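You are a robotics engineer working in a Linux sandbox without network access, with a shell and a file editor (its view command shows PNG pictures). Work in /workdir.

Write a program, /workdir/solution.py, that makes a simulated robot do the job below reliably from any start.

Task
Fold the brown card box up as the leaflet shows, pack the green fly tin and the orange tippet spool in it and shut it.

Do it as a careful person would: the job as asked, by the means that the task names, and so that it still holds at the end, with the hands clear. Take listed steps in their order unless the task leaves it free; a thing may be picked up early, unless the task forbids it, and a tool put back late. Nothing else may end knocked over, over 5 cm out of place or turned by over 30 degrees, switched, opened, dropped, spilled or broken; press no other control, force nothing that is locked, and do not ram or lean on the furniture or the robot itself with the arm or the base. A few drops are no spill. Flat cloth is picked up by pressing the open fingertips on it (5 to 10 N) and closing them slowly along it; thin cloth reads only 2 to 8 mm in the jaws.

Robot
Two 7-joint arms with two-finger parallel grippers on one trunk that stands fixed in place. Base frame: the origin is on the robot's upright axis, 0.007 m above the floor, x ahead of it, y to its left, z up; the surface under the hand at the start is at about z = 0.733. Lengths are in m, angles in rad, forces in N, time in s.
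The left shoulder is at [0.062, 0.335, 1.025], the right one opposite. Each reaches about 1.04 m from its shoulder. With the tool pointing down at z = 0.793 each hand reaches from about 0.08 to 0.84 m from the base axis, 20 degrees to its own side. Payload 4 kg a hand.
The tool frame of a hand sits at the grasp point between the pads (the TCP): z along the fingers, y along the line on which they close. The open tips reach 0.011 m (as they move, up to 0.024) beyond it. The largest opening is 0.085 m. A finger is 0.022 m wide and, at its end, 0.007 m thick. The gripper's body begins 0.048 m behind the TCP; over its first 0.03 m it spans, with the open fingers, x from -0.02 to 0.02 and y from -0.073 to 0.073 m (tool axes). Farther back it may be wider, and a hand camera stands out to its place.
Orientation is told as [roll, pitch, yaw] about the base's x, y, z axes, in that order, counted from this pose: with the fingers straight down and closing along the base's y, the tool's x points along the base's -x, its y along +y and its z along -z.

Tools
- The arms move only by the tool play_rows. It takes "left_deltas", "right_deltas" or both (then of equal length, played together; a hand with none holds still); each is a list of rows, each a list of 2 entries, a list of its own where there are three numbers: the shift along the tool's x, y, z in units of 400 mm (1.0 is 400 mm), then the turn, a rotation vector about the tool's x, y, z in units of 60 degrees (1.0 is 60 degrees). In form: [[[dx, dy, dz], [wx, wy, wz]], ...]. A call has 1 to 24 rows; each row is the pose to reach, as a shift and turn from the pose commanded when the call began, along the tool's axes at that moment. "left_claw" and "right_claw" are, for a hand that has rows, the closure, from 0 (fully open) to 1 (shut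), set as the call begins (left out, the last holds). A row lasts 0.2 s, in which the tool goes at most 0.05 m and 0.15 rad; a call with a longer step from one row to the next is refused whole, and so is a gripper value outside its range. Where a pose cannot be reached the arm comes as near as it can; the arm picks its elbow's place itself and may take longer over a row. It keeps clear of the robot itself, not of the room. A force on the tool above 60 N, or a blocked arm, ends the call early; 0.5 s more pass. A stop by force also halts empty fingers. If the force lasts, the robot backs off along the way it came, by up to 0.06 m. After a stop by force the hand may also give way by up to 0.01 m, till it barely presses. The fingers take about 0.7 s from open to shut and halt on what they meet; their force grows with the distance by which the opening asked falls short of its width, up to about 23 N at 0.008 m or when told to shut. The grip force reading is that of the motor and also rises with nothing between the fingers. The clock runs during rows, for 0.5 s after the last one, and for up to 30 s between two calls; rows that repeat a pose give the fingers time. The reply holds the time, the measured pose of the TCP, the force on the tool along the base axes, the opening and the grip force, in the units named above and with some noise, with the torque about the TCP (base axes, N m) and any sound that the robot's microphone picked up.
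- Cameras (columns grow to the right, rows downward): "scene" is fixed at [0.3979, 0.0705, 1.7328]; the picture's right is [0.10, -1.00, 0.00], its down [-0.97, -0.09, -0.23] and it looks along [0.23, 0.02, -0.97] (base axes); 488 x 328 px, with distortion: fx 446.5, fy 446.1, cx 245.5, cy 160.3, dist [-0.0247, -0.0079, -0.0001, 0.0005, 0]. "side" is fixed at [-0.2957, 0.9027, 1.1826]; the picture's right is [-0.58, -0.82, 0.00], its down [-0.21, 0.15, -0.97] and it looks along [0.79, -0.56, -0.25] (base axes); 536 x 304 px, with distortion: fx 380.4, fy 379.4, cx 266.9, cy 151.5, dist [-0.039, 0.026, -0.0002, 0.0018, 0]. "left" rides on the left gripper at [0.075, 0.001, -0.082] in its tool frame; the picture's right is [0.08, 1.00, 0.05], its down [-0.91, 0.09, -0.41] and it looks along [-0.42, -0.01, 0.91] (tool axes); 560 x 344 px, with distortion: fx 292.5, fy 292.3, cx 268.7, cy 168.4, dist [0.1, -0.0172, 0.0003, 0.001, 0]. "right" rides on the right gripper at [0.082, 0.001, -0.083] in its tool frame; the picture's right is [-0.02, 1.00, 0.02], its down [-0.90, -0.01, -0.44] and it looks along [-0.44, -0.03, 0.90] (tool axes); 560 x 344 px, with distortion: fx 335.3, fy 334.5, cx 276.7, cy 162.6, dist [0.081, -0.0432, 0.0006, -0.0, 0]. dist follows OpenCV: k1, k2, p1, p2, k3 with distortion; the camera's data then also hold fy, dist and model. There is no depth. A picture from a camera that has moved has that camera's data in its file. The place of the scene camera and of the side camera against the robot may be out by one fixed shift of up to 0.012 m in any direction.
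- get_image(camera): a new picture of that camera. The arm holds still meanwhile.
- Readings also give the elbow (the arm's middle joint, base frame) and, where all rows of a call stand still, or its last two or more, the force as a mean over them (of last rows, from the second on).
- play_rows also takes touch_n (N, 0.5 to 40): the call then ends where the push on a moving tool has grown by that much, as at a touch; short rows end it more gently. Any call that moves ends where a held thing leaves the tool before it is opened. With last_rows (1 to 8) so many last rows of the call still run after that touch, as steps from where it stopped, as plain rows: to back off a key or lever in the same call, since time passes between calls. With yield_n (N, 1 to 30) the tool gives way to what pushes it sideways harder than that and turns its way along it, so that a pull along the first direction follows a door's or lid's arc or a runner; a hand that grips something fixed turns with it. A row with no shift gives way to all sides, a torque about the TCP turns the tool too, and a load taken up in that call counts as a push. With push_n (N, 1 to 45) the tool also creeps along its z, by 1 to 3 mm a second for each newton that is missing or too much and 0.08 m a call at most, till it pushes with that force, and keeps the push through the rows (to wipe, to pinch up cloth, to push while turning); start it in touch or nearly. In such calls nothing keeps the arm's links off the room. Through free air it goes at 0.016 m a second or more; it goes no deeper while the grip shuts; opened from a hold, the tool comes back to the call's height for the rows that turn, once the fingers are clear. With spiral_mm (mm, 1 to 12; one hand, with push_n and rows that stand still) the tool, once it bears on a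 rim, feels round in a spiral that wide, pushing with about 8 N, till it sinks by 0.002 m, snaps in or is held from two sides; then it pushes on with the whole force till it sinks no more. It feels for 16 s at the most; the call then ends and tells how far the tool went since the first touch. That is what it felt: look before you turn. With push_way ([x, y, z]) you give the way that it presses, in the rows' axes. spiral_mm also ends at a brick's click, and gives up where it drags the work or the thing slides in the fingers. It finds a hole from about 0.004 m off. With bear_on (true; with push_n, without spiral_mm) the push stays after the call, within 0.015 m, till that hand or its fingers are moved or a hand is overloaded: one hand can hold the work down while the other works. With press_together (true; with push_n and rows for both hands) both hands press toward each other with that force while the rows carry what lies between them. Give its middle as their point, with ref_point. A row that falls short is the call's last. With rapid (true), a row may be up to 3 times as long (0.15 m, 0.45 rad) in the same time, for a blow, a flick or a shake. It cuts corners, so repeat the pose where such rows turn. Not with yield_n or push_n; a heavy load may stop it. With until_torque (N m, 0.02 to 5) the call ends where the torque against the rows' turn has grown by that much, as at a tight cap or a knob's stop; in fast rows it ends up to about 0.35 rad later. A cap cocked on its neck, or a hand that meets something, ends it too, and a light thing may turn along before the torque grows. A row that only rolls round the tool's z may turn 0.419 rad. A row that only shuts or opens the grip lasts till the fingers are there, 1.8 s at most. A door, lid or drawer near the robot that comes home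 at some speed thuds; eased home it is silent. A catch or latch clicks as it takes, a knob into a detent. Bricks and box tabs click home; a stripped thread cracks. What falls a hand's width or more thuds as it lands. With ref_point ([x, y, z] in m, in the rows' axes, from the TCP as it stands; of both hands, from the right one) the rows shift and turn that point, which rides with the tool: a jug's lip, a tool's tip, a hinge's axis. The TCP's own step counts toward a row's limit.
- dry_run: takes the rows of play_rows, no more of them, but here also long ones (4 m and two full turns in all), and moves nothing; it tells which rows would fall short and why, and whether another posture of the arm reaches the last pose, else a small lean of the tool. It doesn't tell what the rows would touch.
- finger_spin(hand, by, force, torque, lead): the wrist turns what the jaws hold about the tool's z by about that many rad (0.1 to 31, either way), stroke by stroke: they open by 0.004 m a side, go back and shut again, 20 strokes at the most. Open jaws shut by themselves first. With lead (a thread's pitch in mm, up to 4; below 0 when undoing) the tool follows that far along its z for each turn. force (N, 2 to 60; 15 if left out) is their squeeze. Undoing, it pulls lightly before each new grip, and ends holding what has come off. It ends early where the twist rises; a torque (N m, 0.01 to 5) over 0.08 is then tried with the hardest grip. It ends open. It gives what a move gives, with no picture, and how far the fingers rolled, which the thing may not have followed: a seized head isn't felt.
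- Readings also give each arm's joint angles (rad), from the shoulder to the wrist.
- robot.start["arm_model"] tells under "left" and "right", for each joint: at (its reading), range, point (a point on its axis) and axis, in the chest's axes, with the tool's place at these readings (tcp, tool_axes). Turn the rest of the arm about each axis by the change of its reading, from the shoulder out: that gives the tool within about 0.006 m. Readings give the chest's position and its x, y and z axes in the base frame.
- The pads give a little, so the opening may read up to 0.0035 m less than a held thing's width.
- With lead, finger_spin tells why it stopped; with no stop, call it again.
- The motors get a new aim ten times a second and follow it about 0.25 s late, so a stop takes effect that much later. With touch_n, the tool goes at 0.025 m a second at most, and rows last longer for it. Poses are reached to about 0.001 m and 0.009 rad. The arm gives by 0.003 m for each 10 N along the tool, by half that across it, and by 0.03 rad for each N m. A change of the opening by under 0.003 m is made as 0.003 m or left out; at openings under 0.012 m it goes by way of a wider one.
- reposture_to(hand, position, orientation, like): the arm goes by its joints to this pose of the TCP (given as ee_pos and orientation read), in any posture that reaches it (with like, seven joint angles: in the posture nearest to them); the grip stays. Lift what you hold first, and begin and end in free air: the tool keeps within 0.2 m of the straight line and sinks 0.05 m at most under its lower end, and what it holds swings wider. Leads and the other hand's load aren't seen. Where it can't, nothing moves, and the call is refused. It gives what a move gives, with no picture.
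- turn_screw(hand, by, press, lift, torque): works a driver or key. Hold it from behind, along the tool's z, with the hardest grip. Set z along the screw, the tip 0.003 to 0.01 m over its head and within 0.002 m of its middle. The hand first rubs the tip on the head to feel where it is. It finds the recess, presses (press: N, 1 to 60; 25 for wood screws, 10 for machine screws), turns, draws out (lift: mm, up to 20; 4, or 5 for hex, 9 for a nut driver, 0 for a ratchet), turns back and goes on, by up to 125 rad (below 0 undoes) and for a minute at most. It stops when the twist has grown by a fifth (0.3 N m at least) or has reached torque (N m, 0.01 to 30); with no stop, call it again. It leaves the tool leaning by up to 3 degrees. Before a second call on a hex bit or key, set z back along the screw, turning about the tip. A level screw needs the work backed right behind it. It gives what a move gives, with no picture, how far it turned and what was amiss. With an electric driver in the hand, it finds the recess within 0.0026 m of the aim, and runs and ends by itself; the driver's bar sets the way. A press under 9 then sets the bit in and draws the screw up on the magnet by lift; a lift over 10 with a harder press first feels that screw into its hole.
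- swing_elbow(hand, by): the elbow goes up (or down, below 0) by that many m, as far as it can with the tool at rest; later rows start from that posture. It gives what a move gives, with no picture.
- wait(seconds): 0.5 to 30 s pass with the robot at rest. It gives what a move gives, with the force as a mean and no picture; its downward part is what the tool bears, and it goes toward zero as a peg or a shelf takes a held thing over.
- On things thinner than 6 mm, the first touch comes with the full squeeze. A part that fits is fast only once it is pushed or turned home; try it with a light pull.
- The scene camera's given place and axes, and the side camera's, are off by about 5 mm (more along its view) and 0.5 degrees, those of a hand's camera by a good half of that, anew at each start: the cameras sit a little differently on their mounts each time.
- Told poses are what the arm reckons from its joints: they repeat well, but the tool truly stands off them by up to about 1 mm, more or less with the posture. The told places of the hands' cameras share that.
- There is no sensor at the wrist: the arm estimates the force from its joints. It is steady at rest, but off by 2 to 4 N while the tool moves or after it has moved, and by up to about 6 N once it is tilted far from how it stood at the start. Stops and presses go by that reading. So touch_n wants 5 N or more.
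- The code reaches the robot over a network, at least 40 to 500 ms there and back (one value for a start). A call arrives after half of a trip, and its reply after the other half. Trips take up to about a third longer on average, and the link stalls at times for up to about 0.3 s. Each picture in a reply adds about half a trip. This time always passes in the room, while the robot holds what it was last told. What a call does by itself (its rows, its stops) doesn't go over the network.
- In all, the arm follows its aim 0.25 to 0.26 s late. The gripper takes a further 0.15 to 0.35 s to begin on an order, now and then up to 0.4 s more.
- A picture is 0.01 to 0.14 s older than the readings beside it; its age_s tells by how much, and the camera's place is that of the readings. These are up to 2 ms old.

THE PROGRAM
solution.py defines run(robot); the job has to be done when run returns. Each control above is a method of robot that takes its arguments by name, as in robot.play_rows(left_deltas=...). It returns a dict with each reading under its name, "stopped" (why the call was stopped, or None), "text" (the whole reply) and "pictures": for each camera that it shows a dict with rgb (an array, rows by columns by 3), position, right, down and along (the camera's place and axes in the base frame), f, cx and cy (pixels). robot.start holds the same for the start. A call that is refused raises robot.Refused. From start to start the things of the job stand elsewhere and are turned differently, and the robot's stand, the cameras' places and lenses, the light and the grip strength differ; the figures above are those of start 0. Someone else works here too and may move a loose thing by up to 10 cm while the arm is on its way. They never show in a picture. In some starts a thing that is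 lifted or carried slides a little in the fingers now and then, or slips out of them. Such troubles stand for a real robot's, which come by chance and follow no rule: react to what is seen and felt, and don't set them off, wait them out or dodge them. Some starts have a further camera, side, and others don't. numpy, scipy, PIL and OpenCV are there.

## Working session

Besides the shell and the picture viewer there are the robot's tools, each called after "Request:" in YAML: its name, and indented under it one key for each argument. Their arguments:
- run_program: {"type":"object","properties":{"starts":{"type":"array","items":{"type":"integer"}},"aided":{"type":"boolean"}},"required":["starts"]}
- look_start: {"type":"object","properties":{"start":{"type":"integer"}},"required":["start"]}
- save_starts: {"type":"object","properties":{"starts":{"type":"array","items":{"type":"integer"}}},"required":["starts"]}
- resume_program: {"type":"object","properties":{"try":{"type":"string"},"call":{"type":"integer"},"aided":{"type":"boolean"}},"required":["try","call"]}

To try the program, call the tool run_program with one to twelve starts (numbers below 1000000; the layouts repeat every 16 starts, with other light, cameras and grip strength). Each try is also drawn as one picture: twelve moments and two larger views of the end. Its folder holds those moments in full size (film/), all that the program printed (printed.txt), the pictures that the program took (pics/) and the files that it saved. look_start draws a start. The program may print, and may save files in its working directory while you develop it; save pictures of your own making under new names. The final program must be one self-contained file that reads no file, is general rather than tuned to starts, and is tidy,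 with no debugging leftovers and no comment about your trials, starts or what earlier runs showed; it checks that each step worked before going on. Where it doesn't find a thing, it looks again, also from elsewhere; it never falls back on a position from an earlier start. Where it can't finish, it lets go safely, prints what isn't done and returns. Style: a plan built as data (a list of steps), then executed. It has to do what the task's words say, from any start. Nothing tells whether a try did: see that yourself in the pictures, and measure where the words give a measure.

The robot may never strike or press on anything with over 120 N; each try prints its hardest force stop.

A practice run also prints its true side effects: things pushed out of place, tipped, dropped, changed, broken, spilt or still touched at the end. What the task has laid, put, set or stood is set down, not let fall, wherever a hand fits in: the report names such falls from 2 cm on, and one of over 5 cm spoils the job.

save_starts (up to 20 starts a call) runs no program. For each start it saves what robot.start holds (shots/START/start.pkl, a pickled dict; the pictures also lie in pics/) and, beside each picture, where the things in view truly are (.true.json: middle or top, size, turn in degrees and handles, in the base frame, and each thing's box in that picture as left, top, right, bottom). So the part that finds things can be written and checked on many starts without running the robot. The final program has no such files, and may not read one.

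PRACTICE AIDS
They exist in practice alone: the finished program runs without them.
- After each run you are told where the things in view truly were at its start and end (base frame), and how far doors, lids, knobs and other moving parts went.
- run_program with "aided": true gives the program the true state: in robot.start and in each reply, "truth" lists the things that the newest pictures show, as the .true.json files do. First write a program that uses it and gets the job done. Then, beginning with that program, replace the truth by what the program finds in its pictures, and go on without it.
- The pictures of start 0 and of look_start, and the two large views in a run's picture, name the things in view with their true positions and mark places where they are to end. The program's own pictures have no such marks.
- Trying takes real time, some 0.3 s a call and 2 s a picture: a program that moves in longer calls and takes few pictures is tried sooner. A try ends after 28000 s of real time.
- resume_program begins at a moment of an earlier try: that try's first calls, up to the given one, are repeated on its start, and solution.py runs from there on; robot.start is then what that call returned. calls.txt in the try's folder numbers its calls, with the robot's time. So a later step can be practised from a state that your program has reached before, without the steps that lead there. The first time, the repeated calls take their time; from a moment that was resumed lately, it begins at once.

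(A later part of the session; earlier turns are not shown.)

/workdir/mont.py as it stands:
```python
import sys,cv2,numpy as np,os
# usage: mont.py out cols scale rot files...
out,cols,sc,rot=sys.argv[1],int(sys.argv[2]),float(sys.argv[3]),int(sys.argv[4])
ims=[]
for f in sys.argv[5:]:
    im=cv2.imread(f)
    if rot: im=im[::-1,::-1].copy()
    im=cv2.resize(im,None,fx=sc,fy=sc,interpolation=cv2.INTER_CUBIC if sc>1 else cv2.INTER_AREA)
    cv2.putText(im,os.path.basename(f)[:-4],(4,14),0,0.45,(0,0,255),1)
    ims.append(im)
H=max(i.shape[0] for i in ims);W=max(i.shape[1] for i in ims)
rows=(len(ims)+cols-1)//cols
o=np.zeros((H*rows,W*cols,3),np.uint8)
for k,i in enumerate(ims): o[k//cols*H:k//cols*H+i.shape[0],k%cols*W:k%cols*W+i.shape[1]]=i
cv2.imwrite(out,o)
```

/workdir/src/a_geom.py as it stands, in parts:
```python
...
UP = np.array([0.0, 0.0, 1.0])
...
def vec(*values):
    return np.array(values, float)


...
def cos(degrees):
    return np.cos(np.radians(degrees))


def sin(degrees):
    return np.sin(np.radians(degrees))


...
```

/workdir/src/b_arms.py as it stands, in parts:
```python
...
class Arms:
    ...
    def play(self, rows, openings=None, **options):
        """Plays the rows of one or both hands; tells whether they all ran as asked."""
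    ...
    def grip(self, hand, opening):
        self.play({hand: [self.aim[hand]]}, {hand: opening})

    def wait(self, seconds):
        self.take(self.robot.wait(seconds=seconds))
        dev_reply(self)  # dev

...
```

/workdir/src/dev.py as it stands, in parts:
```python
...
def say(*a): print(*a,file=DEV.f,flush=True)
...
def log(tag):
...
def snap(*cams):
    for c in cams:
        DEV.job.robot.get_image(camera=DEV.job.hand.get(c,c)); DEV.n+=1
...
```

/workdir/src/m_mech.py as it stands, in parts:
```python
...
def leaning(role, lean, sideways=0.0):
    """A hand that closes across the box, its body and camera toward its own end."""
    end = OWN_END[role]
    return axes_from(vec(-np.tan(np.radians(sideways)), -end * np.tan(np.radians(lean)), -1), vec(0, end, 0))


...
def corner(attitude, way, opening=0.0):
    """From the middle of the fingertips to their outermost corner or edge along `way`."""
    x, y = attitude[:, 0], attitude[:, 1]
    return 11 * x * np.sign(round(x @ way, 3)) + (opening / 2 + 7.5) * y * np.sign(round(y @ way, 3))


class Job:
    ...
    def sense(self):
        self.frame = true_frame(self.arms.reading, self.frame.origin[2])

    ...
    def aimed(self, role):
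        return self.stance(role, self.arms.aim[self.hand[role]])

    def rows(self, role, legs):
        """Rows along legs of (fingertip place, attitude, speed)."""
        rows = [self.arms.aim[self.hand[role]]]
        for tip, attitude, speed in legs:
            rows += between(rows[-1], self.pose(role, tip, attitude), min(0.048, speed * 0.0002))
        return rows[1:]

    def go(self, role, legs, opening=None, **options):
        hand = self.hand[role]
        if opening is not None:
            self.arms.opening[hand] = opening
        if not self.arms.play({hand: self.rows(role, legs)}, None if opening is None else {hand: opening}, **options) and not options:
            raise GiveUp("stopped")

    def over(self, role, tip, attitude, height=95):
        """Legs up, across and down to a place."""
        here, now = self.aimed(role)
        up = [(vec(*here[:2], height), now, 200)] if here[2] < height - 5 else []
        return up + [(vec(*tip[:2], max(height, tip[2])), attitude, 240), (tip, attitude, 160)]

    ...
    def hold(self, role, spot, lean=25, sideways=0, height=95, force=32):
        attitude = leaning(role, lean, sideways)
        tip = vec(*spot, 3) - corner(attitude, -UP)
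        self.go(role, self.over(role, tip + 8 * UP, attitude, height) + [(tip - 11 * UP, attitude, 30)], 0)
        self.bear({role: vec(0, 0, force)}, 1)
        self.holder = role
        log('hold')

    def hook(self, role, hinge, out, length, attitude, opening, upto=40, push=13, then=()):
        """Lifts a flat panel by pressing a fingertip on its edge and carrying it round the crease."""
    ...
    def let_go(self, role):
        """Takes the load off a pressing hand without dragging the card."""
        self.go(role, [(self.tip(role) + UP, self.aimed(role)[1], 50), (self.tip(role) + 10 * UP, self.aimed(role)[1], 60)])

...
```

```bash
cd /workdir && ./L; python3 mont.py v/a.png 2 1.4 0 $(ls -d runs/* | tail -1)/pics/*.png
```

```text
#213 399s bear: F[-0.3 11.0 6.8]f[2 -0 28] B[0.5 320.9 109.7]f[-2 2 -1] box[-0 0 1]176 FL=103 FW=90 IW=85 LBE=88 LFE=90 LS=90 RBE=88 RFE=90 RS=90 WT=94 
#213 399s hold: F[-0.3 11.0 6.8]f[2 -0 28] B[0.5 320.9 109.7]f[-2 2 -1] box[-0 0 1]176  
#215 402s grip: F[-0.3 11.0 6.8]f[2 -0 28] B[83.7 189.0 20.9]f[-1 2 -1]w3 box[-0 0 1]176 RW=101 
#216 403s a 10: F[-0.3 11.0 6.8]f[2 -0 28] B[83.7 184.9 40.8]f[1 4 -5]w3 box[-0 0 1]176 LID=-4 
#217 404s a 20: F[-0.3 11.1 6.8]f[2 -0 28] B[83.7 177.5 59.8]f[1 7 -5]w4 box[-0 0 1]176 BW=23 
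#218 405s a 30: F[-0.3 11.1 6.8]f[2 -1 28] B[83.2 165.8 78.4]f[-0 4 -4]w4 box[-0 0 1]176 BW=36 LID=-13 
#219 406s a 40: F[-0.3 11.0 6.8]f[2 -0 28] B[83.0 151.6 94.3]f[1 7 -4]w5 box[-0 0 1]176 BW=47 LID=-16 
#220 407s a 52: F[-0.4 11.0 6.8]f[2 -0 28] B[83.0 129.7 110.2]f[2 6 -3]w5 box[-0 0 1]176 BW=63 
#222 411s back: F[-0.4 10.9 6.8]f[2 -1 28] B[83.0 166.1 78.2]f[-0 4 0]w4 box[-0 0 1]176 BW=36 LID=-14 
#223 412s open: F[-0.4 10.9 6.8]f[2 -0 28] B[82.7 164.6 77.5]f[-1 2 -1]w26 box[-0 0 1]176 BW=26 
#225 416s behind: F[-0.4 10.9 6.8]f[2 -1 28] B[1.3 259.6 47.8]f[-2 2 -2] box[-0 0 1]176 LID=-10 
#226 417s push 25: F[-0.7 10.4 6.9]f[2 -2 27] B[-0.2 231.0 52.6]f[1 13 2] box[-1 -1 1]176 BW=37 LID=-25 
#227 418s push 40: F[-0.8 10.1 6.9]f[2 -2 28] B[-0.3 205.1 94.9]f[2 10 4] box[-1 -1 1]177 BW=58 LID=-31 
#228 419s push 55: F[-0.8 10.1 6.9]f[2 -2 27] B[-0.3 166.6 123.9]f[-1 7 6] box[-1 -1 1]177 BW=86 LBE=89 LID=-46 RBE=89 
#229 420s push 70: F[-0.9 10.0 6.9]f[2 -3 27] B[-0.5 131.6 150.1]f[5 15 22] box[-1 -1 1]177 BW=91 LBE=98 LID=-32 RBE=98 
#230 421s push 86: F[-1.0 9.9 6.9]f[1 -2 26] B[-0.6 81.7 166.5]f[6 5 37] box[-1 -1 1]177 LBE=105 LID=-6 RBE=105 
#231 423s push 88: F[-1.1 9.9 6.9]f[1 -3 28] B[0.1 78.9 86.3]f[-1 2 -1] box[-1 -1 1]177 BW=89 LBE=90 LID=-5 RBE=90 
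#232 424s push 96: F[-1.1 9.9 6.9]f[1 -4 29] B[-0.8 73.4 46.7]f[-1 9 7] box[-1 -1 1]177 BW=90 LBE=91 LID=-10 RBE=90 
#233 427s w: F[-1.0 9.7 6.9]f[1 -4 28] B[0.5 73.3 40.3]f[-1 7 -2] box[-1 -2 1]177  
#234 431s rel: F[-1.0 9.6 6.9]f[1 -4 28] B[-0.2 197.2 98.2]f[-1 1 -2] box[-1 -2 1]177 BW=51 FL=102 LBE=88 LID=-14 RBE=88 
#236 435s stop: F[0.0 -75.3 41.4]f[0 -2 -0] B[2.0 199.3 97.8]f[-1 1 -1] box[0 -0 1]177 LW=103 
#238 438s up: F[-0.1 -75.7 41.6]f[0 -2 0] B[0.0 82.0 85.2]f[-1 3 -1] box[0 -1 1]177 BW=88 LBE=90 LID=-6 RBE=90 
#239 439s a 0: F[-0.1 -76.1 41.6]f[-0 -3 1] B[-0.8 68.1 85.8]f[-2 4 -1] box[-1 -1 1]177 BW=90 LID=8 
#240 440s a 10: F[-0.1 -75.9 41.5]f[-0 -3 1] B[-0.9 61.6 85.9]f[-1 4 0] box[-1 -0 2]177 tilt1 LID=19 
#241 441s a 20: F[-0.2 -76.2 41.6]f[-0 -3 0] B[-1.1 56.7 84.0]f[-2 4 0] box[-1 -1 1]177 LFE=90 LID=26 
#242 442s a 30: F[-0.5 -76.7 41.4]f[2 -4 2] B[-1.5 51.8 81.7]f[-1 4 -0] box[-1 -2 1]177 FW=90 LID=34 
#243 442s a 40: F[-0.3 -77.2 41.4]f[2 -6 2] B[-1.6 46.9 78.1]f[-2 5 0] box[-2 -3 1]178 LID=43 
#244 443s a 50: F[-0.1 -76.7 41.4]f[2 -6 0] B[-1.2 42.3 73.9]f[-1 4 1] box[-1 -2 1]178 LID=54 
#245 444s a 60: F[-0.0 -76.4 41.5]f[2 -5 1] B[-1.0 37.6 69.9]f[-1 4 2] box[-1 -2 1]178 LID=63 
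#246 445s a 70: F[0.1 -75.8 41.7]f[3 -5 1] B[-0.9 35.4 65.1]f[-0 5 4] box[-1 -2 1]178 LID=72 
#247 446s a 80: F[0.0 -75.8 41.7]f[3 -5 1] B[-1.1 34.0 60.6]f[1 4 5] box[-1 -2 1]178 LID=86 
#248 446s a 90: F[0.0 -75.8 41.7]f[2 -6 1] B[-1.3 32.4 57.8]f[1 4 9] box[-1 -2 1]178 LID=94 
#249 448s y 0: F[0.4 -75.1 41.7]f[3 -3 2] B[-0.5 10.1 59.6]f[0 -0 2] box[-1 -0 1]178 FW=90 LFE=90 LID=89 
#250 449s y -25: F[0.3 -75.5 41.5]f[3 -3 2] B[-0.4 -14.0 59.3]f[-1 1 1] box[-1 -0 1]177  
#251 450s y -48: F[0.3 -75.3 41.5]f[3 -3 2] B[-0.4 -36.8 59.0]f[0 0 -0] box[-1 -0 1]177  
#252 452s z 56: F[0.4 -75.3 41.5]f[3 -2 2] B[0.1 -36.3 53.4]f[-1 1 1] box[-1 -0 1]177 LID=93 
#253 453s z 50: F[0.4 -75.3 41.6]f[3 -3 2] B[0.0 -36.9 52.4]f[1 3 8] box[-1 -0 1]177  
#254 454s z 45: F[0.4 -75.4 41.7]f[4 -3 2] B[-0.3 -37.4 52.2]f[4 5 16] box[-1 -0 1]177  
#255 463s w: F[0.4 -75.5 41.7]f[4 -3 2] B[-0.4 -37.1 51.8]f[4 5 15] box[-1 -0 1]177 FL=106 
#256 464s z 60: F[0.4 -75.1 41.5]f[3 -1 3] B[0.6 -36.9 56.5]f[-0 1 -0] box[0 -0 1]177 FL=103 LID=92 
#257 464s z 66: F[0.4 -75.4 41.4]f[3 -1 3] B[-0.0 -36.2 63.3]f[-0 1 -1] box[0 -0 1]177 BW=89 LID=89 
#258 465s z 75: F[0.3 -75.4 41.5]f[3 -1 3] B[0.6 -36.9 72.5]f[-1 1 -0] box[0 -0 1]177 BW=88 LID=84 
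#259 467s z 95: F[0.4 -75.3 41.5]f[3 -1 3] B[0.5 -36.6 91.8]f[-0 -0 -0] box[0 -0 1]177 BW=86 LID=75 
#260 468s z 130: F[0.4 -75.4 41.5]f[3 -1 3] B[0.0 -36.4 126.8]f[0 1 -1] box[0 -0 1]177 LBE=88 LID=55 
#262 472s off: F[-0.1 -150.2 110.1]f[2 -1 0] B[0.1 130.8 195.6]f[-2 1 -1] box[0 -0 1]177 BW=50 
```

```bash
cd /workdir
cat > e1.py <<'E'
def leg(y,z,lean,speed=80,x=0):
    att=leaning('B',lean)
    return vec(x,y,z)+11*att[:,0],att,speed
def fleg(y,z,lean,speed=60,x=0):
    att=leaning('F',lean)
    return vec(x,y,z)+11*att[:,0],att,speed
def on(a,along,off): return 64+along*cos(a)-off*sin(a),1.5+along*sin(a)+off*cos(a)
def flap(phi,th,d,off=1.5):
    b=th-phi
    return 64-118*cos(phi)-d*cos(b)-off*sin(b),56.7+118*sin(phi)-d*sin(b)+off*cos(b)
def crease(self, role, hinge, out, length, attitude, angle=104, dwell=2):
    legs = [(hinge + out * (length + 8) - self.edge(attitude, out, 0) + 2 * UP, attitude, 120)]
    for a in range(20, 80, 10):
        legs.append((hinge + out * (length * cos(a) - 1) + UP * max(2, length * sin(a) - 14) - self.edge(attitude, out, 0), attitude, 70))
    radius = length - 14
    edge = corner(attitude, -out - 0.05 * UP)
    legs += [(hinge + out * (radius * cos(a) + 1.5 * sin(a)) + UP * (1.5 + radius * sin(a) - 1.5 * cos(a)) - edge, attitude, 70) for a in np.linspace(75, angle, 4)]
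    self.go(role, legs); log('bent')
    self.arms.wait(dwell); log('dwelt')
    self.go(role, [(hinge + out * (length-5) + UP * (length - 8) - edge, attitude, 100),(hinge + out * (length-5) + UP * 70 - edge, attitude, 150)])
    log('released')
def back(j):
    j.let_go('F'); j.sense()
    j.hold('F',(-40,0),height=80)
    def wing(a,off=20,speed=80): return vec(86.9-off*0.2,*on(a,124+(off-20)*0.6,off)),leaning('B',33-1.1*a,-11),speed
    j.go('B',j.over('B',*wing(0,60)[:2],height=70)+[wing(0)],26); j.arms.grip(j.hand['B'],0); log('grip')
    for a in (10,20,30,40,50):
        j.go('B',[wing(a)]); log('a %d'%a)
    j.arms.wait(2)
    j.go('B',[wing(40),wing(28)]); log('back')
    j.arms.grip(j.hand['B'],26); log('open')
    j.go('B',[wing(28,70,150),leg(265,160,30,200)]); j.go('B',[leg(255,60,35,200)],0); log('behind')
    for a,l in [(22,35),(35,35),(48,35),(60,35),(72,32),(84,30)]:
        y,z=on(a,174,-1.5)
        j.go('B',[leg(y-15*sin(l),z-15*cos(l),l,100)]); log('push %d'%a)
    for a,r in [(86,145),(88,90),(96,45)]:
        j.go('B',[leg(*on(a,r,-1.5),30,100)]); log('push %d'%a)
    j.arms.wait(3); log('w')
    j.go('B',[leg(*on(a,r,-1.5),30,120) for a,r in [(88,90),(84,145),(70,150),(55,155),(40,160)]]); log('rel')
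def run(robot):
    j=Job(robot)
    try:
        j.go('B',[(vec(100,250,70),leaning('B',22),200)])
        j.let_go('F'); j.sense()
        j.hold('F',(0,150),lean=15,height=12)
        out,hinge=vec(0,1,0),vec(0,237,0)
        j.go('B',[(vec(0,300,70),leaning('B',0),200)])
        j.hook('B',hinge,out,46,leaning('B',0),0)
        j.sense()
        crease(j,'B',hinge,out,46,leaning('B',3))
        back(j)
        j.let_go('F'); j.sense()
        j.go('F',j.over('F',*fleg(-72,48,33)[:2],75)+[fleg(-65,48,33,30)]); log('stop')
        snap('scene')
        j.go('B',[leg(*on(a,r,-1.5),30,100) for a,r in [(55,155),(70,150),(84,145),(86,90)]]); log('up')
        for a in (0,15,30,42,52):
            d=35
            j.go('B',[leg(64-d*sin(a)+1.5*cos(a)-6,56.7+d*cos(a)+1.5*sin(a)-3*sin(a),30-a/6,40)]); log('a %d'%a)
        j.go('F',[fleg(-100,50,33,100),fleg(-110,140,20,150),fleg(*flap(37,55,16,15),15,100)]); log('over')
        j.go('F',[fleg(*flap(35,62,16),15,40)]); log('on flap')
        j.go('B',[leg(50,90,22),leg(85,70,25),leg(80,46,28),leg(62,46,28,40)]); log('behind')
        for phi,th,lead in [(34,75,2),(33,90,5),(31,106,8),(26,106,8),(21,106,8),(16,103,6),(12.5,98,5)]:
            y,z=flap(phi,th,16)
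            j.arms.play({j.hand['F']:j.rows('F',[fleg(y+lead,z,15,30)]),j.hand['B']:j.rows('B',[leg(65.5-lead,46,28,20)])}); log('tuck %d %d'%(phi,th))
        j.arms.wait(3)
        j.go('F',[fleg(-64,68,15,30)]); log('off flap')
        j.go('F',[fleg(-64,110,15,100),fleg(-25,110,15,100)]); log('above')
        for z in (85,75,66,62):
            j.go('F',[fleg(-27,z,15,40)]); log('z %d'%z)
        j.arms.wait(8); log('w')
        j.go('B',[leg(80,50,28,30),leg(150,130,25,150)]); log('B off')
        for z in (68,75,90,130):
            j.go('F',[fleg(-27,z,15,40)]); log('z %d'%z)
        j.go('F',[fleg(-150,130,25,150)]); log('off')
        snap('F','B','scene')
    except GiveUp as e: say('GIVEUP',e)
E
./B 29 186
```

```text
(no output)
```

Request:
resume_program:
  try: "029_start10"
  call: 186
  aided: true

```text
start 10: the program ran to its end; ended at 472 s after 77 calls; force stops 0; side effects: none; picture: runs/033_start10/film.png
truly, at the start (base frame, m): brown card box middle [0.519, 0.074, 0.735], turned 176.0 degrees; green fly tin middle [0.593, 0.405, 0.741], turned -45.0 degrees; brown card box inside top [0.519, 0.072, 0.736], turned 176.0 degrees; orange tippet spool middle [0.659, -0.314, 0.741], turned -74.0 degrees; brown card box lid flap middle [0.5, -0.185, 0.735], turned to -0.0 degrees (shut 90.0, open 0.0); brown card box lid middle [0.506, -0.104, 0.735], turned to -0.0 degrees (shut 90.0, open 0.0); brown card box left lid wing middle [0.613, -0.114, 0.735], turned to 0.0 degrees (shut 90.0, open 0.0); brown card box back wall middle [0.512, -0.017, 0.735], turned to -0.0 degrees (shut 90.0, open 0.0); brown card box right lid wing middle [0.399, -0.099, 0.735], turned to 0.0 degrees (shut 90.0, open 0.0); brown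 card box inner wall middle [0.53, 0.227, 0.735], turned to -0.0 degrees (shut 90.0, open 0.0); brown card box left back ear middle [0.631, -0.024, 0.735], turned to 0.0 degrees (shut 90.0, open 0.0); brown card box wall top middle [0.528, 0.197, 0.735], turned to -0.0 degrees (shut 90.0, open 0.0); brown card box front wall middle [0.525, 0.166, 0.735], turned to -0.0 degrees (shut 90.0, open 0.0); brown card box right back ear middle [0.394, -0.007, 0.735], turned to 0.0 degrees (shut 90.0, open 0.0); brown card box right front ear middle [0.407, 0.173, 0.735], turned to -0.0 degrees (shut 90.0, open 0.0); brown card box left front ear middle [0.644, 0.156, 0.735], turned to -0.0 degrees (shut 90.0, open 0.0)
truly, at the end (base frame, m): brown card box middle [0.527, 0.074, 0.735], turned 177.0 degrees; green fly tin middle [0.593, 0.405, 0.741], turned -45.0 degrees; brown card box inside top [0.527, 0.072, 0.736], turned 177.0 degrees; orange tippet spool middle [0.659, -0.314, 0.741], turned -74.0 degrees; brown card box lid middle [0.517, -0.102, 0.759], turned to -2.2 degrees (shut 90.0, open 0.0); brown card box left lid wing middle [0.599, -0.106, 0.778], turned to 103.1 degrees (shut 90.0, open 0.0); brown card box right lid wing middle [0.433, -0.096, 0.779], turned to 98.9 degrees (shut 90.0, open 0.0); brown card box lid flap middle [0.512, -0.181, 0.778], turned to 9.9 degrees (shut 90.0, open 0.0); brown card box wall top middle [0.53, 0.134, 0.79], turned to 93.9 degrees (shut 90.0, open 0.0); brown card box front wall middle [0.53, 0.138, 0.762], turned to 89.5 degrees (shut 90.0, open 0.0); brown card box back wall middle [0.522, -0.017, 0.741], turned to 13.2 degrees (shut 90.0, open 0.0); brown card box inner wall middle [0.53, 0.131, 0.762], turned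 to 85.3 degrees (shut 90.0, open 0.0); brown card box left back ear middle [0.585, 0.008, 0.762], turned to 88.0 degrees (shut 90.0, open 0.0); brown card box right back ear middle [0.461, 0.015, 0.762], turned to 87.8 degrees (shut 90.0, open 0.0); brown card box right front ear middle [0.468, 0.138, 0.762], turned to 89.6 degrees (shut 90.0, open 0.0); brown card box left front ear middle [0.592, 0.131, 0.762], turned to 89.6 degrees (shut 90.0, open 0.0)
truly, parts that move: brown card box lid flap turns from 90 (shut) to 0 (open) degrees: -0 at the start, -0 to 40.4 on the way, 9.9 at the end; brown card box lid turns from 90 (shut) to 0 (open) degrees: -0 at the start, -2.2 to 7.2 on the way, -2.2 at the end; brown card box left lid wing turns from 90 (shut) to 0 (open) degrees: 0 at the start, 0 to 172 on the way, 103.1 at the end; brown card box back wall turns from 90 (shut) to 0 (open) degrees: -0 at the start, -0 to 46.9 on the way, 13.2 at the end; brown card box right lid wing turns from 90 (shut) to 0 (open) degrees: 0 at the start, 0 to 172 on the way, 98.9 at the end; brown card box inner wall turns from 90 (shut) to 0 (open) degrees: -0 at the start, -0 to 85.3 on the way, 85.3 at the end; brown card box left back ear turns from 90 (shut) to 0 (open) degrees: 0 at the start, 0 to 88 on the way, 88 at the end; brown card box wall top turns from 90 (shut) to 0 (open) degrees: -0 at the start, -0 to 94 on the way, 93.9 at the end
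```

```bash
cd /workdir && ./L; python3 mont.py v/a.png 2 1.4 0 $(ls -d runs/* | tail -1)/pics/*.png
```

```text
#190 361s bear: F[-0.6 161.4 5.0]f[4 -2 26] B[99.6 250.2 69.5]f[-2 0 -2] box[-0 0 1]176 FW=90 IW=85 LBE=88 LFE=90 LS=90 LW=103 RBE=88 RS=90 RW=103 WT=94 
#190 361s hold: F[-0.6 161.4 5.0]f[4 -2 26] B[99.6 250.2 69.5]f[-2 0 -2] box[-0 0 1]176  
#192 364s floor -1.8: F[-0.6 161.4 5.0]f[4 -2 26] B[-0.6 300.5 -1.3]f[1 -0 2] box[-0 0 1]176  
#194 366s bear: F[-0.7 161.5 4.8]f[4 -10 32] B[-0.6 296.1 -1.2]f[1 13 3] box[-0 0 1]176  
#195 367s bear: F[-0.6 161.5 4.8]f[1 -10 31] B[-0.6 296.1 -1.2]f[1 13 3] box[-0 0 1]176  
#196 369s hook20: F[0.3 161.1 4.8]f[1 -10 31] B[0.8 294.0 11.6]f[-0 12 -1] box[0 -0 1]176 FL=16 
#197 370s hooked: F[0.2 161.1 4.8]f[1 -10 31] B[0.5 285.1 29.4]f[2 13 6] box[0 -0 1]176 FL=40 
#198 372s unhooked: F[0.1 161.0 5.1]f[-1 -1 28] B[0.1 303.6 27.0]f[-0 -1 -1] box[0 -0 1]176 FL=16 
#199 375s bent: F[0.1 161.0 5.1]f[-1 -1 28] B[-0.4 241.4 31.7]f[1 0 0] box[0 -0 1]176 FL=10 
#200 378s dwelt: F[0.1 161.0 5.1]f[-1 -1 28] B[-0.4 241.4 32.1]f[1 1 0] box[0 -0 1]176  
#201 379s released: F[0.1 161.0 5.1]f[-1 -1 28] B[-0.6 288.9 69.6]f[-0 0 -0] box[0 -0 1]176  
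#204 385s bear: F[-40.7 10.0 6.8]f[5 -3 28] B[-0.6 288.7 69.1]f[-0 1 -0] box[-1 -0 1]176 RFE=90 
#204 385s hold: F[-40.7 10.0 6.8]f[5 -3 28] B[-0.6 288.7 69.1]f[-0 1 -0] box[-1 -0 1]176  
#206 388s grip: F[-40.7 10.0 6.8]f[5 -3 28] B[83.5 187.7 21.4]f[-1 2 -1]w3 box[-1 -0 1]176 RW=101 
#207 390s a 10: F[-40.9 10.4 6.8]f[5 -2 28] B[82.2 183.3 41.1]f[-1 0 -3]w3 box[-1 1 1]176 BW=8 LID=3 
#208 390s a 20: F[-41.0 10.5 6.8]f[4 -1 27] B[81.5 174.7 61.8]f[-1 2 -3]w4 box[-1 1 1]177 BW=17 LID=4 
#209 392s a 30: F[-41.1 10.6 6.8]f[4 -1 27] B[81.3 162.6 79.9]f[-2 2 -4]w5 box[-1 1 1]177 BW=27 LID=5 
#210 392s a 40: F[-41.0 10.7 6.8]f[4 -1 27] B[80.8 146.9 95.6]f[-2 1 -2]w6 box[-1 2 1]177 BW=37 LID=6 RW=100 
#211 394s a 50: F[-41.0 10.7 6.8]f[4 -1 27] B[81.1 128.5 108.5]f[-2 1 -2]w6 box[-1 2 1]177 BW=47 LID=7 
#213 398s back: F[-40.9 10.5 6.8]f[4 -2 28] B[81.0 164.3 78.6]f[-2 2 1]w4 box[-1 1 1]177 BW=27 LID=3 
#214 399s open: F[-40.9 10.5 6.8]f[4 -1 27] B[82.8 164.2 77.2]f[-1 0 -0]w26 box[-1 1 1]177 BW=17 LID=-0 RW=99 
#216 402s behind: F[-40.9 10.5 6.8]f[4 -1 27] B[-0.1 264.0 53.1]f[-2 1 -1] box[-1 1 1]177 BW=12 LID=-2 
#217 403s push 22: F[-41.0 10.5 6.8]f[4 -1 27] B[-0.7 225.8 46.2]f[-1 2 -2] box[-1 1 1]177 BW=13 
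#218 404s push 35: F[-41.0 10.5 6.8]f[4 -1 27] B[0.3 207.7 81.3]f[-1 2 -2] box[-1 1 1]177  
#219 405s push 48: F[-41.0 10.5 6.8]f[4 -1 27] B[-0.8 182.2 110.8]f[-2 1 -1] box[-1 1 1]177  
#220 406s push 60: F[-41.0 10.5 6.8]f[4 -1 27] B[0.0 151.9 133.0]f[-2 2 -2] box[-1 1 1]177  
#221 407s push 72: F[-41.1 10.5 6.8]f[4 -1 26] B[-0.2 121.0 147.8]f[-1 1 -2] box[-1 1 1]177  
#222 408s push 84: F[-41.1 10.5 6.8]f[4 -1 26] B[-0.7 86.0 155.7]f[-0 2 -1] box[-1 1 1]177  
#223 409s push 86: F[-41.1 10.5 6.8]f[4 -1 27] B[-0.5 84.9 139.7]f[-1 0 -0] box[-1 1 1]177  
#224 410s push 88: F[-41.1 10.5 6.8]f[3 -1 26] B[-0.6 78.1 85.1]f[-2 2 -1] box[-1 1 1]177  
#225 411s push 96: F[-41.1 10.5 6.8]f[4 -1 27] B[-0.3 70.0 39.9]f[-3 1 -1] box[-1 1 1]177  
#226 415s w: F[-41.1 10.5 6.8]f[4 -1 27] B[-0.3 70.0 40.2]f[-3 1 -1] box[-1 1 1]177  
#227 418s rel: F[-41.1 10.5 6.8]f[4 -2 27] B[0.4 196.8 97.4]f[-1 1 -1] box[-1 1 1]177  
#229 421s stop: F[0.2 -74.0 41.8]f[1 -1 0] B[2.9 195.8 97.2]f[-1 1 -1] box[-0 1 1]177  
#231 425s up: F[0.3 -74.0 41.9]f[1 -1 0] B[-0.6 82.0 85.5]f[-1 2 -2] box[-0 1 1]177  
#232 426s a 0: F[0.3 -74.0 41.9]f[1 -1 0] B[-0.7 69.2 86.5]f[-1 2 -2] box[-0 1 1]177  
#233 427s a 15: F[0.3 -74.0 41.9]f[1 -1 0] B[-0.6 60.1 84.9]f[-0 1 -2] box[-0 1 1]177  
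#234 429s a 30: F[0.3 -74.0 41.9]f[1 -1 0] B[0.9 51.9 81.2]f[-1 0 -1] box[-0 1 1]177  
#235 429s a 42: F[0.3 -73.9 41.9]f[1 -1 0] B[-0.3 46.2 77.1]f[-1 1 -1] box[-0 1 1]177  
#236 430s a 52: F[0.3 -73.9 41.9]f[1 -1 0] B[-0.4 42.4 72.3]f[-2 0 -1] box[-0 1 1]177  
#237 433s over: F[-0.6 -61.5 133.8]f[0 -0 -0] B[-0.1 42.0 72.7]f[-1 0 -2] box[-0 1 1]177  
#238 434s on flap: F[0.1 -58.2 115.4]f[2 -0 0] B[-0.0 42.0 72.7]f[-1 1 -2] box[-0 1 1]177  
#239 437s behind: F[-0.1 -58.4 115.7]f[1 -1 -0] B[-0.2 72.2 39.8]f[-2 2 -1] box[-0 1 1]177  
#240 438s tuck 34 75: F[0.1 -55.7 110.2]f[0 -2 1] B[1.0 73.6 40.0]f[-2 1 -2] box[-0 1 1]177  
#241 438s tuck 33 90: F[0.2 -50.3 105.2]f[1 -1 0] B[0.7 70.5 40.3]f[-2 1 -2] box[-0 1 1]177  
#242 439s tuck 31 106: F[-0.2 -45.6 99.7]f[-0 -1 0] B[0.5 67.7 40.5]f[-2 1 -1] box[-0 1 1]177  
#243 440s tuck 26 106: F[0.5 -49.1 89.6]f[0 0 1] B[0.5 67.7 40.5]f[-2 1 -1] box[-0 1 1]177  
#244 441s tuck 21 106: F[-0.5 -52.0 80.5]f[0 1 1] B[0.5 67.7 40.5]f[-2 1 -1] box[-0 1 1]177  
#245 442s tuck 16 103: F[0.4 -56.6 70.0]f[0 -1 1] B[0.2 69.0 40.3]f[-2 1 -1] box[-0 1 1]177  
#246 443s tuck 12 98: F[-0.1 -59.5 63.2]f[0 -0 1] B[0.3 70.5 40.8]f[-2 1 -1] box[-0 1 1]177  
#248 448s off flap: F[-0.3 -74.2 65.2]f[0 -0 -1] B[0.4 70.5 40.5]f[-2 1 -1] box[-0 1 1]177  
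#249 450s above: F[0.6 -35.4 106.7]f[0 -0 -0] B[0.4 70.5 40.5]f[-2 1 -1] box[-0 1 1]177  
#250 451s z 85: F[0.2 -37.9 81.7]f[1 -2 1] B[0.4 70.5 40.5]f[-2 1 -1] box[-0 1 1]177  
#251 452s z 75: F[-0.1 -37.4 71.7]f[2 -1 0] B[0.4 70.4 40.5]f[-2 1 -1] box[-0 1 1]177  
#252 453s z 66: F[-0.1 -37.3 63.4]f[2 -0 1] B[0.4 70.5 40.5]f[-2 1 -1] box[-0 1 1]177  
#253 454s z 62: F[-0.5 -37.4 59.2]f[2 1 1] B[0.4 70.5 40.5]f[-2 1 -1] box[-0 1 1]177  
#254 463s w: F[-0.5 -37.5 59.5]f[3 1 1] B[0.4 70.5 40.5]f[-2 1 -1] box[-0 1 1]177  
#255 465s B off: F[-0.5 -37.4 59.5]f[3 0 1] B[-0.0 160.5 124.5]f[-1 2 -0] box[-0 1 1]177  
#256 466s z 68: F[0.1 -37.5 65.4]f[0 -1 -2] B[0.0 160.3 124.7]f[-1 2 -0] box[-0 1 1]177  
#257 467s z 75: F[0.1 -37.7 72.3]f[0 -1 -0] B[0.0 160.3 124.7]f[-1 2 -0] box[-0 1 1]177  
#258 468s z 90: F[0.5 -37.8 87.6]f[-0 -1 0] B[0.0 160.3 124.6]f[-2 2 -0] box[-0 1 1]177  
#259 470s z 130: F[0.1 -37.6 127.6]f[-0 -1 0] B[0.0 160.3 124.6]f[-1 2 -1] box[-0 1 1]177  
#260 471s off: F[0.1 -160.0 125.0]f[1 -1 0] B[0.1 160.0 124.7]f[-2 2 -0] box[-0 1 1]177  
```

```bash
cd /workdir && python3 - <<'E'
s=open('e1.py').read()
a=s.index("        j.go('B',[(vec(100,250,70)"); b=s.index("        back(j)")
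s=s[:a]+'''        base=j.aimed('B')[0]-46*(vec(0,cos(40)-1,sin(40))); att=leaning('B',0)
        tip,fa=j.aimed('F')
        j.arms.play({j.hand['B']:j.rows('B',[(base+46*vec(0,cos(a)-1,sin(a)-(a-40)*0.003),att,40) for a in (45,50,55,60)]),j.hand['F']:j.rows('F',[(tip-vec(0,6,0),fa,10)])}); log('60')
        j.go('B',[leg(237+32*cos(104),33,3,60)]); log('104')
        j.arms.wait(2)
        j.go('B',[leg(275,36,3),leg(275,70,3)]); log('rel')
'''+s[b:]
a=s.index("    j.go('B',[wing(28,70,150)"); b=s.index("    for a,r in [(86,145)")
s=s[:a]+'''    j.go('B',[wing(20,70,150),leg(275,150,30,200)]); j.go('B',[leg(275,30,35,200),leg(221,15,35,120)],0); log('behind')
    for a,l in [(12,35),(22,35),(35,35),(48,35),(60,35),(72,32),(84,30)]:
        j.go('B',[leg(*on(a,157,-1.5),l,100)]); log('push %d'%a)
'''+s[b:]
s=s.replace("[wing(40),wing(28)]","[wing(40),wing(30),wing(21)]")
open('e1.py','w').write(s)
E
./B 33 197
```

```text
(no output)
```

Request:
resume_program:
  try: "033_start10"
  call: 197
  aided: true

```text
start 10: the program ran to its end; ended at 473 s after 67 calls; force stops 0; side effects: none; picture: runs/034_start10/film.png
truly, at the start (base frame, m): brown card box middle [0.519, 0.074, 0.735], turned 176.0 degrees; green fly tin middle [0.593, 0.405, 0.741], turned -45.0 degrees; brown card box inside top [0.519, 0.072, 0.736], turned 176.0 degrees; orange tippet spool middle [0.659, -0.314, 0.741], turned -74.0 degrees; brown card box lid flap middle [0.5, -0.185, 0.735], turned to -0.0 degrees (shut 90.0, open 0.0); brown card box lid middle [0.506, -0.104, 0.735], turned to -0.0 degrees (shut 90.0, open 0.0); brown card box left lid wing middle [0.613, -0.114, 0.735], turned to 0.0 degrees (shut 90.0, open 0.0); brown card box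 back wall middle [0.512, -0.017, 0.735], turned to -0.0 degrees (shut 90.0, open 0.0); brown card box right lid wing middle [0.399, -0.099, 0.735], turned to 0.0 degrees (shut 90.0, open 0.0); brown card box inner wall middle [0.53, 0.227, 0.735], turned to -0.0 degrees (shut 90.0, open 0.0); brown card box left back ear middle [0.631, -0.024, 0.735], turned to 0.0 degrees (shut 90.0, open 0.0); brown card box wall top middle [0.528, 0.197, 0.735], turned to -0.0 degrees (shut 90.0, open 0.0); brown card box front wall middle [0.525, 0.166, 0.735], turned to -0.0 degrees (shut 90.0, open 0.0); brown card box right back ear middle [0.394, -0.007, 0.735], turned to 0.0 degrees (shut 90.0, open 0.0); brown card box right front ear middle [0.407, 0.173, 0.735], turned to -0.0 degrees (shut 90.0, open 0.0); brown card box left front ear middle [0.644, 0.156, 0.735], turned to -0.0 degrees (shut 90.0, open 0.0)
truly, at the end (base frame, m): brown card box middle [0.53, 0.119, 0.735], turned 177.0 degrees; green fly tin middle [0.593, 0.405, 0.741], turned -45.0 degrees; brown card box inside top [0.529, 0.118, 0.736], turned 177.0 degrees; orange tippet spool middle [0.659, -0.314, 0.741], turned -74.0 degrees; brown card box lid flap middle [0.523, 0.014, 0.906], turned to 64.4 degrees (shut 90.0, open 0.0); brown card box lid middle [0.523, 0.007, 0.834], turned to 29.6 degrees (shut 90.0, open 0.0); brown card box wall top middle [0.533, 0.18, 0.79], turned to 93.9 degrees (shut 90.0, open 0.0); brown card box front wall middle [0.533, 0.183, 0.762], turned to 89.5 degrees (shut 90.0, open 0.0); brown card box inner wall middle [0.533, 0.176, 0.762], turned to 85.4 degrees (shut 90.0, open 0.0); brown card box left lid wing middle [0.606, 0.021, 0.841], turned to 102.9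 degrees (shut 90.0, open 0.0); brown card box right lid wing middle [0.441, 0.031, 0.841], turned to 100.2 degrees (shut 90.0, open 0.0); brown card box back wall middle [0.525, 0.037, 0.756], turned to 48.8 degrees (shut 90.0, open 0.0); brown card box right side middle [0.438, 0.125, 0.762], turned to 89.9 degrees (shut 90.0, open 0.0); brown card box left side middle [0.621, 0.114, 0.762], turned to 89.7 degrees (shut 90.0, open 0.0); brown card box left back ear middle [0.588, 0.054, 0.762], turned to 88.1 degrees (shut 90.0, open 0.0); brown card box right back ear middle [0.464, 0.061, 0.762], turned to 87.9 degrees (shut 90.0, open 0.0)
truly, parts that move: brown card box lid flap turns from 90 (shut) to 0 (open) degrees: -0 at the start, -0 to 125.2 on the way, 64.4 at the end; brown card box lid turns from 90 (shut) to 0 (open) degrees: -0 at the start, -0 to 57.1 on the way, 29.6 at the end; brown card box left lid wing turns from 90 (shut) to 0 (open) degrees: 0 at the start, 0 to 103.2 on the way, 102.9 at the end; brown card box back wall turns from 90 (shut) to 0 (open) degrees: -0 at the start, -0 to 90.5 on the way, 48.8 at the end; brown card box right lid wing turns from 90 (shut) to 0 (open) degrees: 0 at the start, 0 to 103.1 on the way, 100.2 at the end; brown card box inner wall turns from 90 (shut) to 0 (open) degrees: -0 at the start, -0 to 85.4 on the way, 85.4 at the end; brown card box left back ear turns from 90 (shut) to 0 (open) degrees: 0 at the start, 0 to 92 on the way, 88.1 at the end; brown card box wall top turns from 90 (shut) to 0 (open) degrees: -0 at the start, -0 to 94 on the way, 93.9 at the end
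```

```bash
cd /workdir && ./L | sed 's/box\[[^]]*\]17[67] //'; python3 mont.py v/a.png 2 1.2 0 $(ls -d runs/* | tail -1)/pics/*.png
```

```text
#198 372s 60: F[0.2 161.1 5.3]f[-2 -2 29] B[0.1 265.5 35.4]f[-1 3 1] FL=71 FW=90 IW=85 LBE=88 LS=90 LW=103 RBE=88 RS=90 RW=103 WT=94 
#199 373s 104: F[0.2 161.1 5.3]f[-2 -1 28] B[-0.5 241.7 32.3]f[-0 3 2] FL=105 
#201 377s rel: F[0.2 161.1 5.3]f[-2 -1 28] B[-0.2 285.9 69.3]f[1 -0 -0] FL=58 
#204 383s bear: F[-40.2 10.4 6.9]f[3 -0 26] B[-0.3 286.0 68.8]f[0 -0 0]  
#204 383s hold: F[-40.2 10.4 6.9]f[3 -0 26] B[-0.3 286.0 68.8]f[0 -0 0]  
#206 386s grip: F[-40.2 10.4 6.9]f[3 -0 26] B[83.2 187.6 20.7]f[-2 2 -2]w3 RW=101 
#207 387s a 10: F[-40.3 10.6 6.9]f[3 0 26] B[82.3 183.1 40.9]f[0 1 -3]w3 BW=8 LID=2 
#208 388s a 20: F[-40.3 10.8 6.9]f[2 1 25] B[81.5 174.8 60.8]f[-1 2 -3]w4 BW=17 LID=5 
#209 389s a 30: F[-40.4 10.8 6.9]f[2 1 25] B[81.4 162.3 80.0]f[-2 3 -3]w5 BW=27 
#210 390s a 40: F[-40.4 10.9 6.9]f[2 1 25] B[81.2 147.0 95.6]f[-1 2 -2]w6 BW=37 LID=6 
#211 391s a 50: F[-40.4 11.0 6.9]f[2 1 25] B[81.4 128.7 108.2]f[-2 -0 -4]w6 BW=47 LID=7 RW=100 
#213 396s back: F[-40.3 10.7 6.9]f[2 0 26] B[81.3 172.9 65.6]f[-1 4 1]w4 BW=21 LID=2 RW=101 
#214 397s open: F[-40.3 10.6 6.9]f[2 0 25] B[82.4 172.5 64.5]f[-0 2 -0]w26 BW=19 LID=0 
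#216 401s behind: F[-40.4 10.6 6.9]f[2 0 26] B[-0.4 230.6 8.3]f[-2 1 -1]  
#217 402s push 12: F[-40.4 10.6 6.9]f[2 0 25] B[-0.1 228.0 25.8]f[-2 1 -1]  
#218 403s push 22: F[-40.4 10.6 6.9]f[2 0 26] B[0.6 219.7 52.4]f[-1 2 -1] BW=25 LID=1 
#219 405s push 35: F[-40.4 10.6 6.9]f[2 0 26] B[0.7 202.5 83.0]f[-1 3 -2] BW=34 LID=4 
#220 406s push 48: F[-40.4 10.6 6.9]f[2 0 25] B[0.4 179.5 109.9]f[-2 3 -2] BW=44 LID=7 
#221 407s push 60: F[-40.4 10.6 6.9]f[2 0 25] B[0.2 153.1 129.3]f[-1 2 -3] BW=55 LID=8 
#222 408s push 72: F[-40.4 10.6 6.9]f[2 0 25] B[0.2 124.1 143.9]f[0 3 -2] BW=66 
#223 409s push 84: F[-40.4 10.6 6.9]f[2 0 25] B[0.8 91.4 150.8]f[-0 2 -2] BW=79 LBE=89 RBE=89 
#224 410s push 86: F[-40.4 10.6 6.9]f[2 0 25] B[0.0 85.3 139.7]f[-1 3 -1] BW=81 
#225 411s push 88: F[-40.4 10.6 6.9]f[2 0 25] B[0.2 79.0 85.3]f[-2 2 -1] BW=86 LID=6 
#226 412s push 96: F[-40.5 10.0 6.8]f[2 -1 25] B[-2.1 74.4 49.1]f[1 11 15] BW=90 LBE=92 LID=1 RBE=92 
#227 416s w: F[-40.7 9.8 6.8]f[2 -1 25] B[-2.1 74.2 49.2]f[1 10 15]  
#228 419s rel: F[-40.6 9.8 6.8]f[2 -1 26] B[-0.6 197.1 97.4]f[-1 2 -1] BW=43 LBE=88 RBE=88 
#230 423s stop: F[0.0 -74.4 41.8]f[1 -2 -0] B[1.6 197.1 97.0]f[-1 2 -1]  
#232 426s up: F[0.2 -74.6 42.0]f[1 -4 0] B[-0.4 81.2 84.9]f[-2 2 -1] BW=85 LBE=89 LID=4 RBE=89 
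#233 427s a 0: F[-0.2 -75.2 42.2]f[1 -5 0] B[-0.7 69.5 85.8]f[-1 3 -2] BW=90 LBE=90 LID=7 RBE=90 
#234 428s a 15: F[-0.3 -76.4 42.1]f[2 -5 -2] B[-1.2 62.0 84.8]f[-1 5 -0] FW=90 LID=17 
#235 429s a 30: F[-0.3 -76.4 42.1]f[2 -5 -2] B[-0.9 54.1 81.1]f[-1 5 1] LID=32 
#236 430s a 42: F[-0.4 -76.8 42.0]f[2 -6 -2] B[-1.4 47.6 77.9]f[-1 5 -0] LID=44 
#237 430s a 52: F[-0.3 -76.1 42.1]f[1 -4 -1] B[-0.8 42.8 73.6]f[-1 4 1] LID=54 
#238 433s over: F[0.2 -60.9 133.9]f[1 -2 -0] B[0.0 40.9 74.6]f[-1 2 2] FW=90 LID=52 
#239 434s on flap: F[-0.2 -59.2 116.5]f[1 -3 2] B[-0.1 41.6 73.5]f[-1 2 1] BW=89 FL=64 LID=56 
#240 437s behind: F[0.1 -59.0 116.3]f[2 -2 1] B[-1.3 72.5 40.4]f[-2 2 -0] BW=90 FL=65 LID=55 
#241 438s tuck 34 75: F[-0.6 -56.5 111.9]f[2 -2 1] B[-0.5 73.8 40.2]f[-2 3 -1] BW=88 FL=77 LID=57 
#242 439s tuck 33 90: F[-0.7 -53.3 106.9]f[0 -6 5] B[-1.0 73.0 40.6]f[-1 6 -0] FL=101 
#243 440s tuck 31 106: F[-0.3 -46.6 100.1]f[0 -4 4] B[-0.5 68.2 40.8]f[-2 5 -1] FL=125 LID=49 
#244 442s tuck 26 106: F[0.2 -48.7 89.6]f[2 -1 -0] B[-0.2 67.4 40.7]f[-1 1 -1] BW=53 FL=64 LBE=88 LID=30 RBE=88 
#245 443s tuck 21 106: F[-0.0 -51.8 79.9]f[1 0 -0] B[-0.2 67.5 40.8]f[-1 1 -1]  
#246 444s tuck 16 103: F[0.4 -56.3 70.5]f[0 -1 0] B[0.5 70.1 40.1]f[-2 1 -2] BW=52 
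#247 445s tuck 12 98: F[0.1 -59.8 63.2]f[0 -0 1] B[0.0 71.2 40.2]f[-2 1 -2] BW=51 
#249 449s off flap: F[0.0 -74.0 65.6]f[1 -1 -2] B[0.2 71.0 40.1]f[-2 1 -2]  
#250 451s above: F[0.3 -35.5 107.7]f[0 -2 -1] B[0.2 71.0 40.1]f[-2 1 -2]  
#251 452s z 85: F[0.1 -37.7 81.9]f[1 -3 1] B[0.2 71.0 40.1]f[-1 1 -2]  
#252 453s z 75: F[0.6 -37.6 72.3]f[1 -1 1] B[0.2 71.0 40.1]f[-1 1 -2]  
#253 454s z 66: F[-0.0 -37.4 63.2]f[0 -1 2] B[0.2 71.0 40.1]f[-1 1 -2]  
#254 455s z 62: F[-0.1 -37.3 59.0]f[1 -1 0] B[0.2 71.0 40.1]f[-1 1 -2]  
#255 464s w: F[0.1 -37.4 58.9]f[1 -1 0] B[0.2 71.0 40.1]f[-2 1 -2]  
#256 467s B off: F[0.1 -37.4 59.0]f[1 -1 0] B[0.0 160.5 124.1]f[-2 0 -1] BW=49 
#257 468s z 68: F[0.5 -37.6 65.1]f[1 -0 -1] B[0.0 160.6 124.1]f[-1 0 -1]  
#258 468s z 75: F[0.1 -38.3 71.5]f[2 -1 1] B[0.0 160.6 124.1]f[-1 0 -1]  
#259 469s z 90: F[-0.3 -37.6 87.1]f[1 -1 0] B[0.0 160.6 124.1]f[-1 0 -1]  
#260 471s z 130: F[0.3 -37.3 127.7]f[2 -0 -1] B[0.0 160.5 124.1]f[-1 0 -1]  
#261 473s off: F[-0.0 -160.3 124.9]f[1 -1 1] B[0.0 160.3 124.2]f[-1 0 -1]  
```

```bash
cd /workdir && cp e1.py v/e_back.py && python3 - <<'E'
s=open('e1.py').read()
a=s.index("def crease")
s=s[:a]+'''def run(robot):
    j=Job(robot)
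    def bl(a,lead=5,down=4,d=25,speed=30): return leg(64-d*sin(a)+1.5*cos(a)-lead,56.7+d*cos(a)+1.5*sin(a)-down*sin(a),30-a/6,speed)
    def both(f,b): j.arms.play({j.hand['F']:j.rows('F',[f]),j.hand['B']:j.rows('B',[b])})
    try:
        j.go('B',[leg(*on(a,r,-1.5),30,100) for a,r in [(50,155),(70,150),(84,145),(86,80)]]); log('up')
        for a in (0,20,38,50):
            j.go('B',[bl(a,7)]); log('a %d'%a)
        j.go('B',[bl(52,2)]); log('a')
        j.go('F',[fleg(-100,50,33,100),fleg(-95,90,15,100)]); log('over')
        for phi,th,lead,low,down in [(36,58,0,16,4),(35,70,2,16,4),(33,82,4,16,5),(31,94,6,14,6),(28,104,7,8,7),(24,104,7,-3,8)]:
            y,z=flap(phi,th,46)
            both(fleg(y+lead+low*0.27,max(z-low,65.5),15,30),bl(90-phi,3,down)); log('tuck %d %d'%(phi,th))
        for a in (72,78,84,90):
            j.go('B',[bl(a,3,9)]); log('a %d'%a)
            if a==78: j.go('F',[fleg(-58,65.5,15,30)]); log('F back')
        j.go('F',[fleg(-66,67,15,30),fleg(-66,100,15,100),fleg(-35,100,18,100)]); log('above')
        for z in (75,66,63):
            j.go('F',[fleg(-30,z,18,40)]); log('z %d'%z)
        j.arms.wait(8); log('w')
        j.go('B',[leg(40,70,15,30),leg(150,130,25,150)]); log('B off')
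        for z in (68,75,90,130):
            j.go('F',[fleg(-30,z,18,40)]); log('z %d'%z)
        j.go('F',[fleg(-150,130,25,150)]); log('off')
        j.arms.wait(8); log('w')
        snap('F','B','scene')
    except GiveUp as e: say('GIVEUP',e)
'''
open('e1.py','w').write(s)
E
./B 34 231
```

```text
(no output)
```

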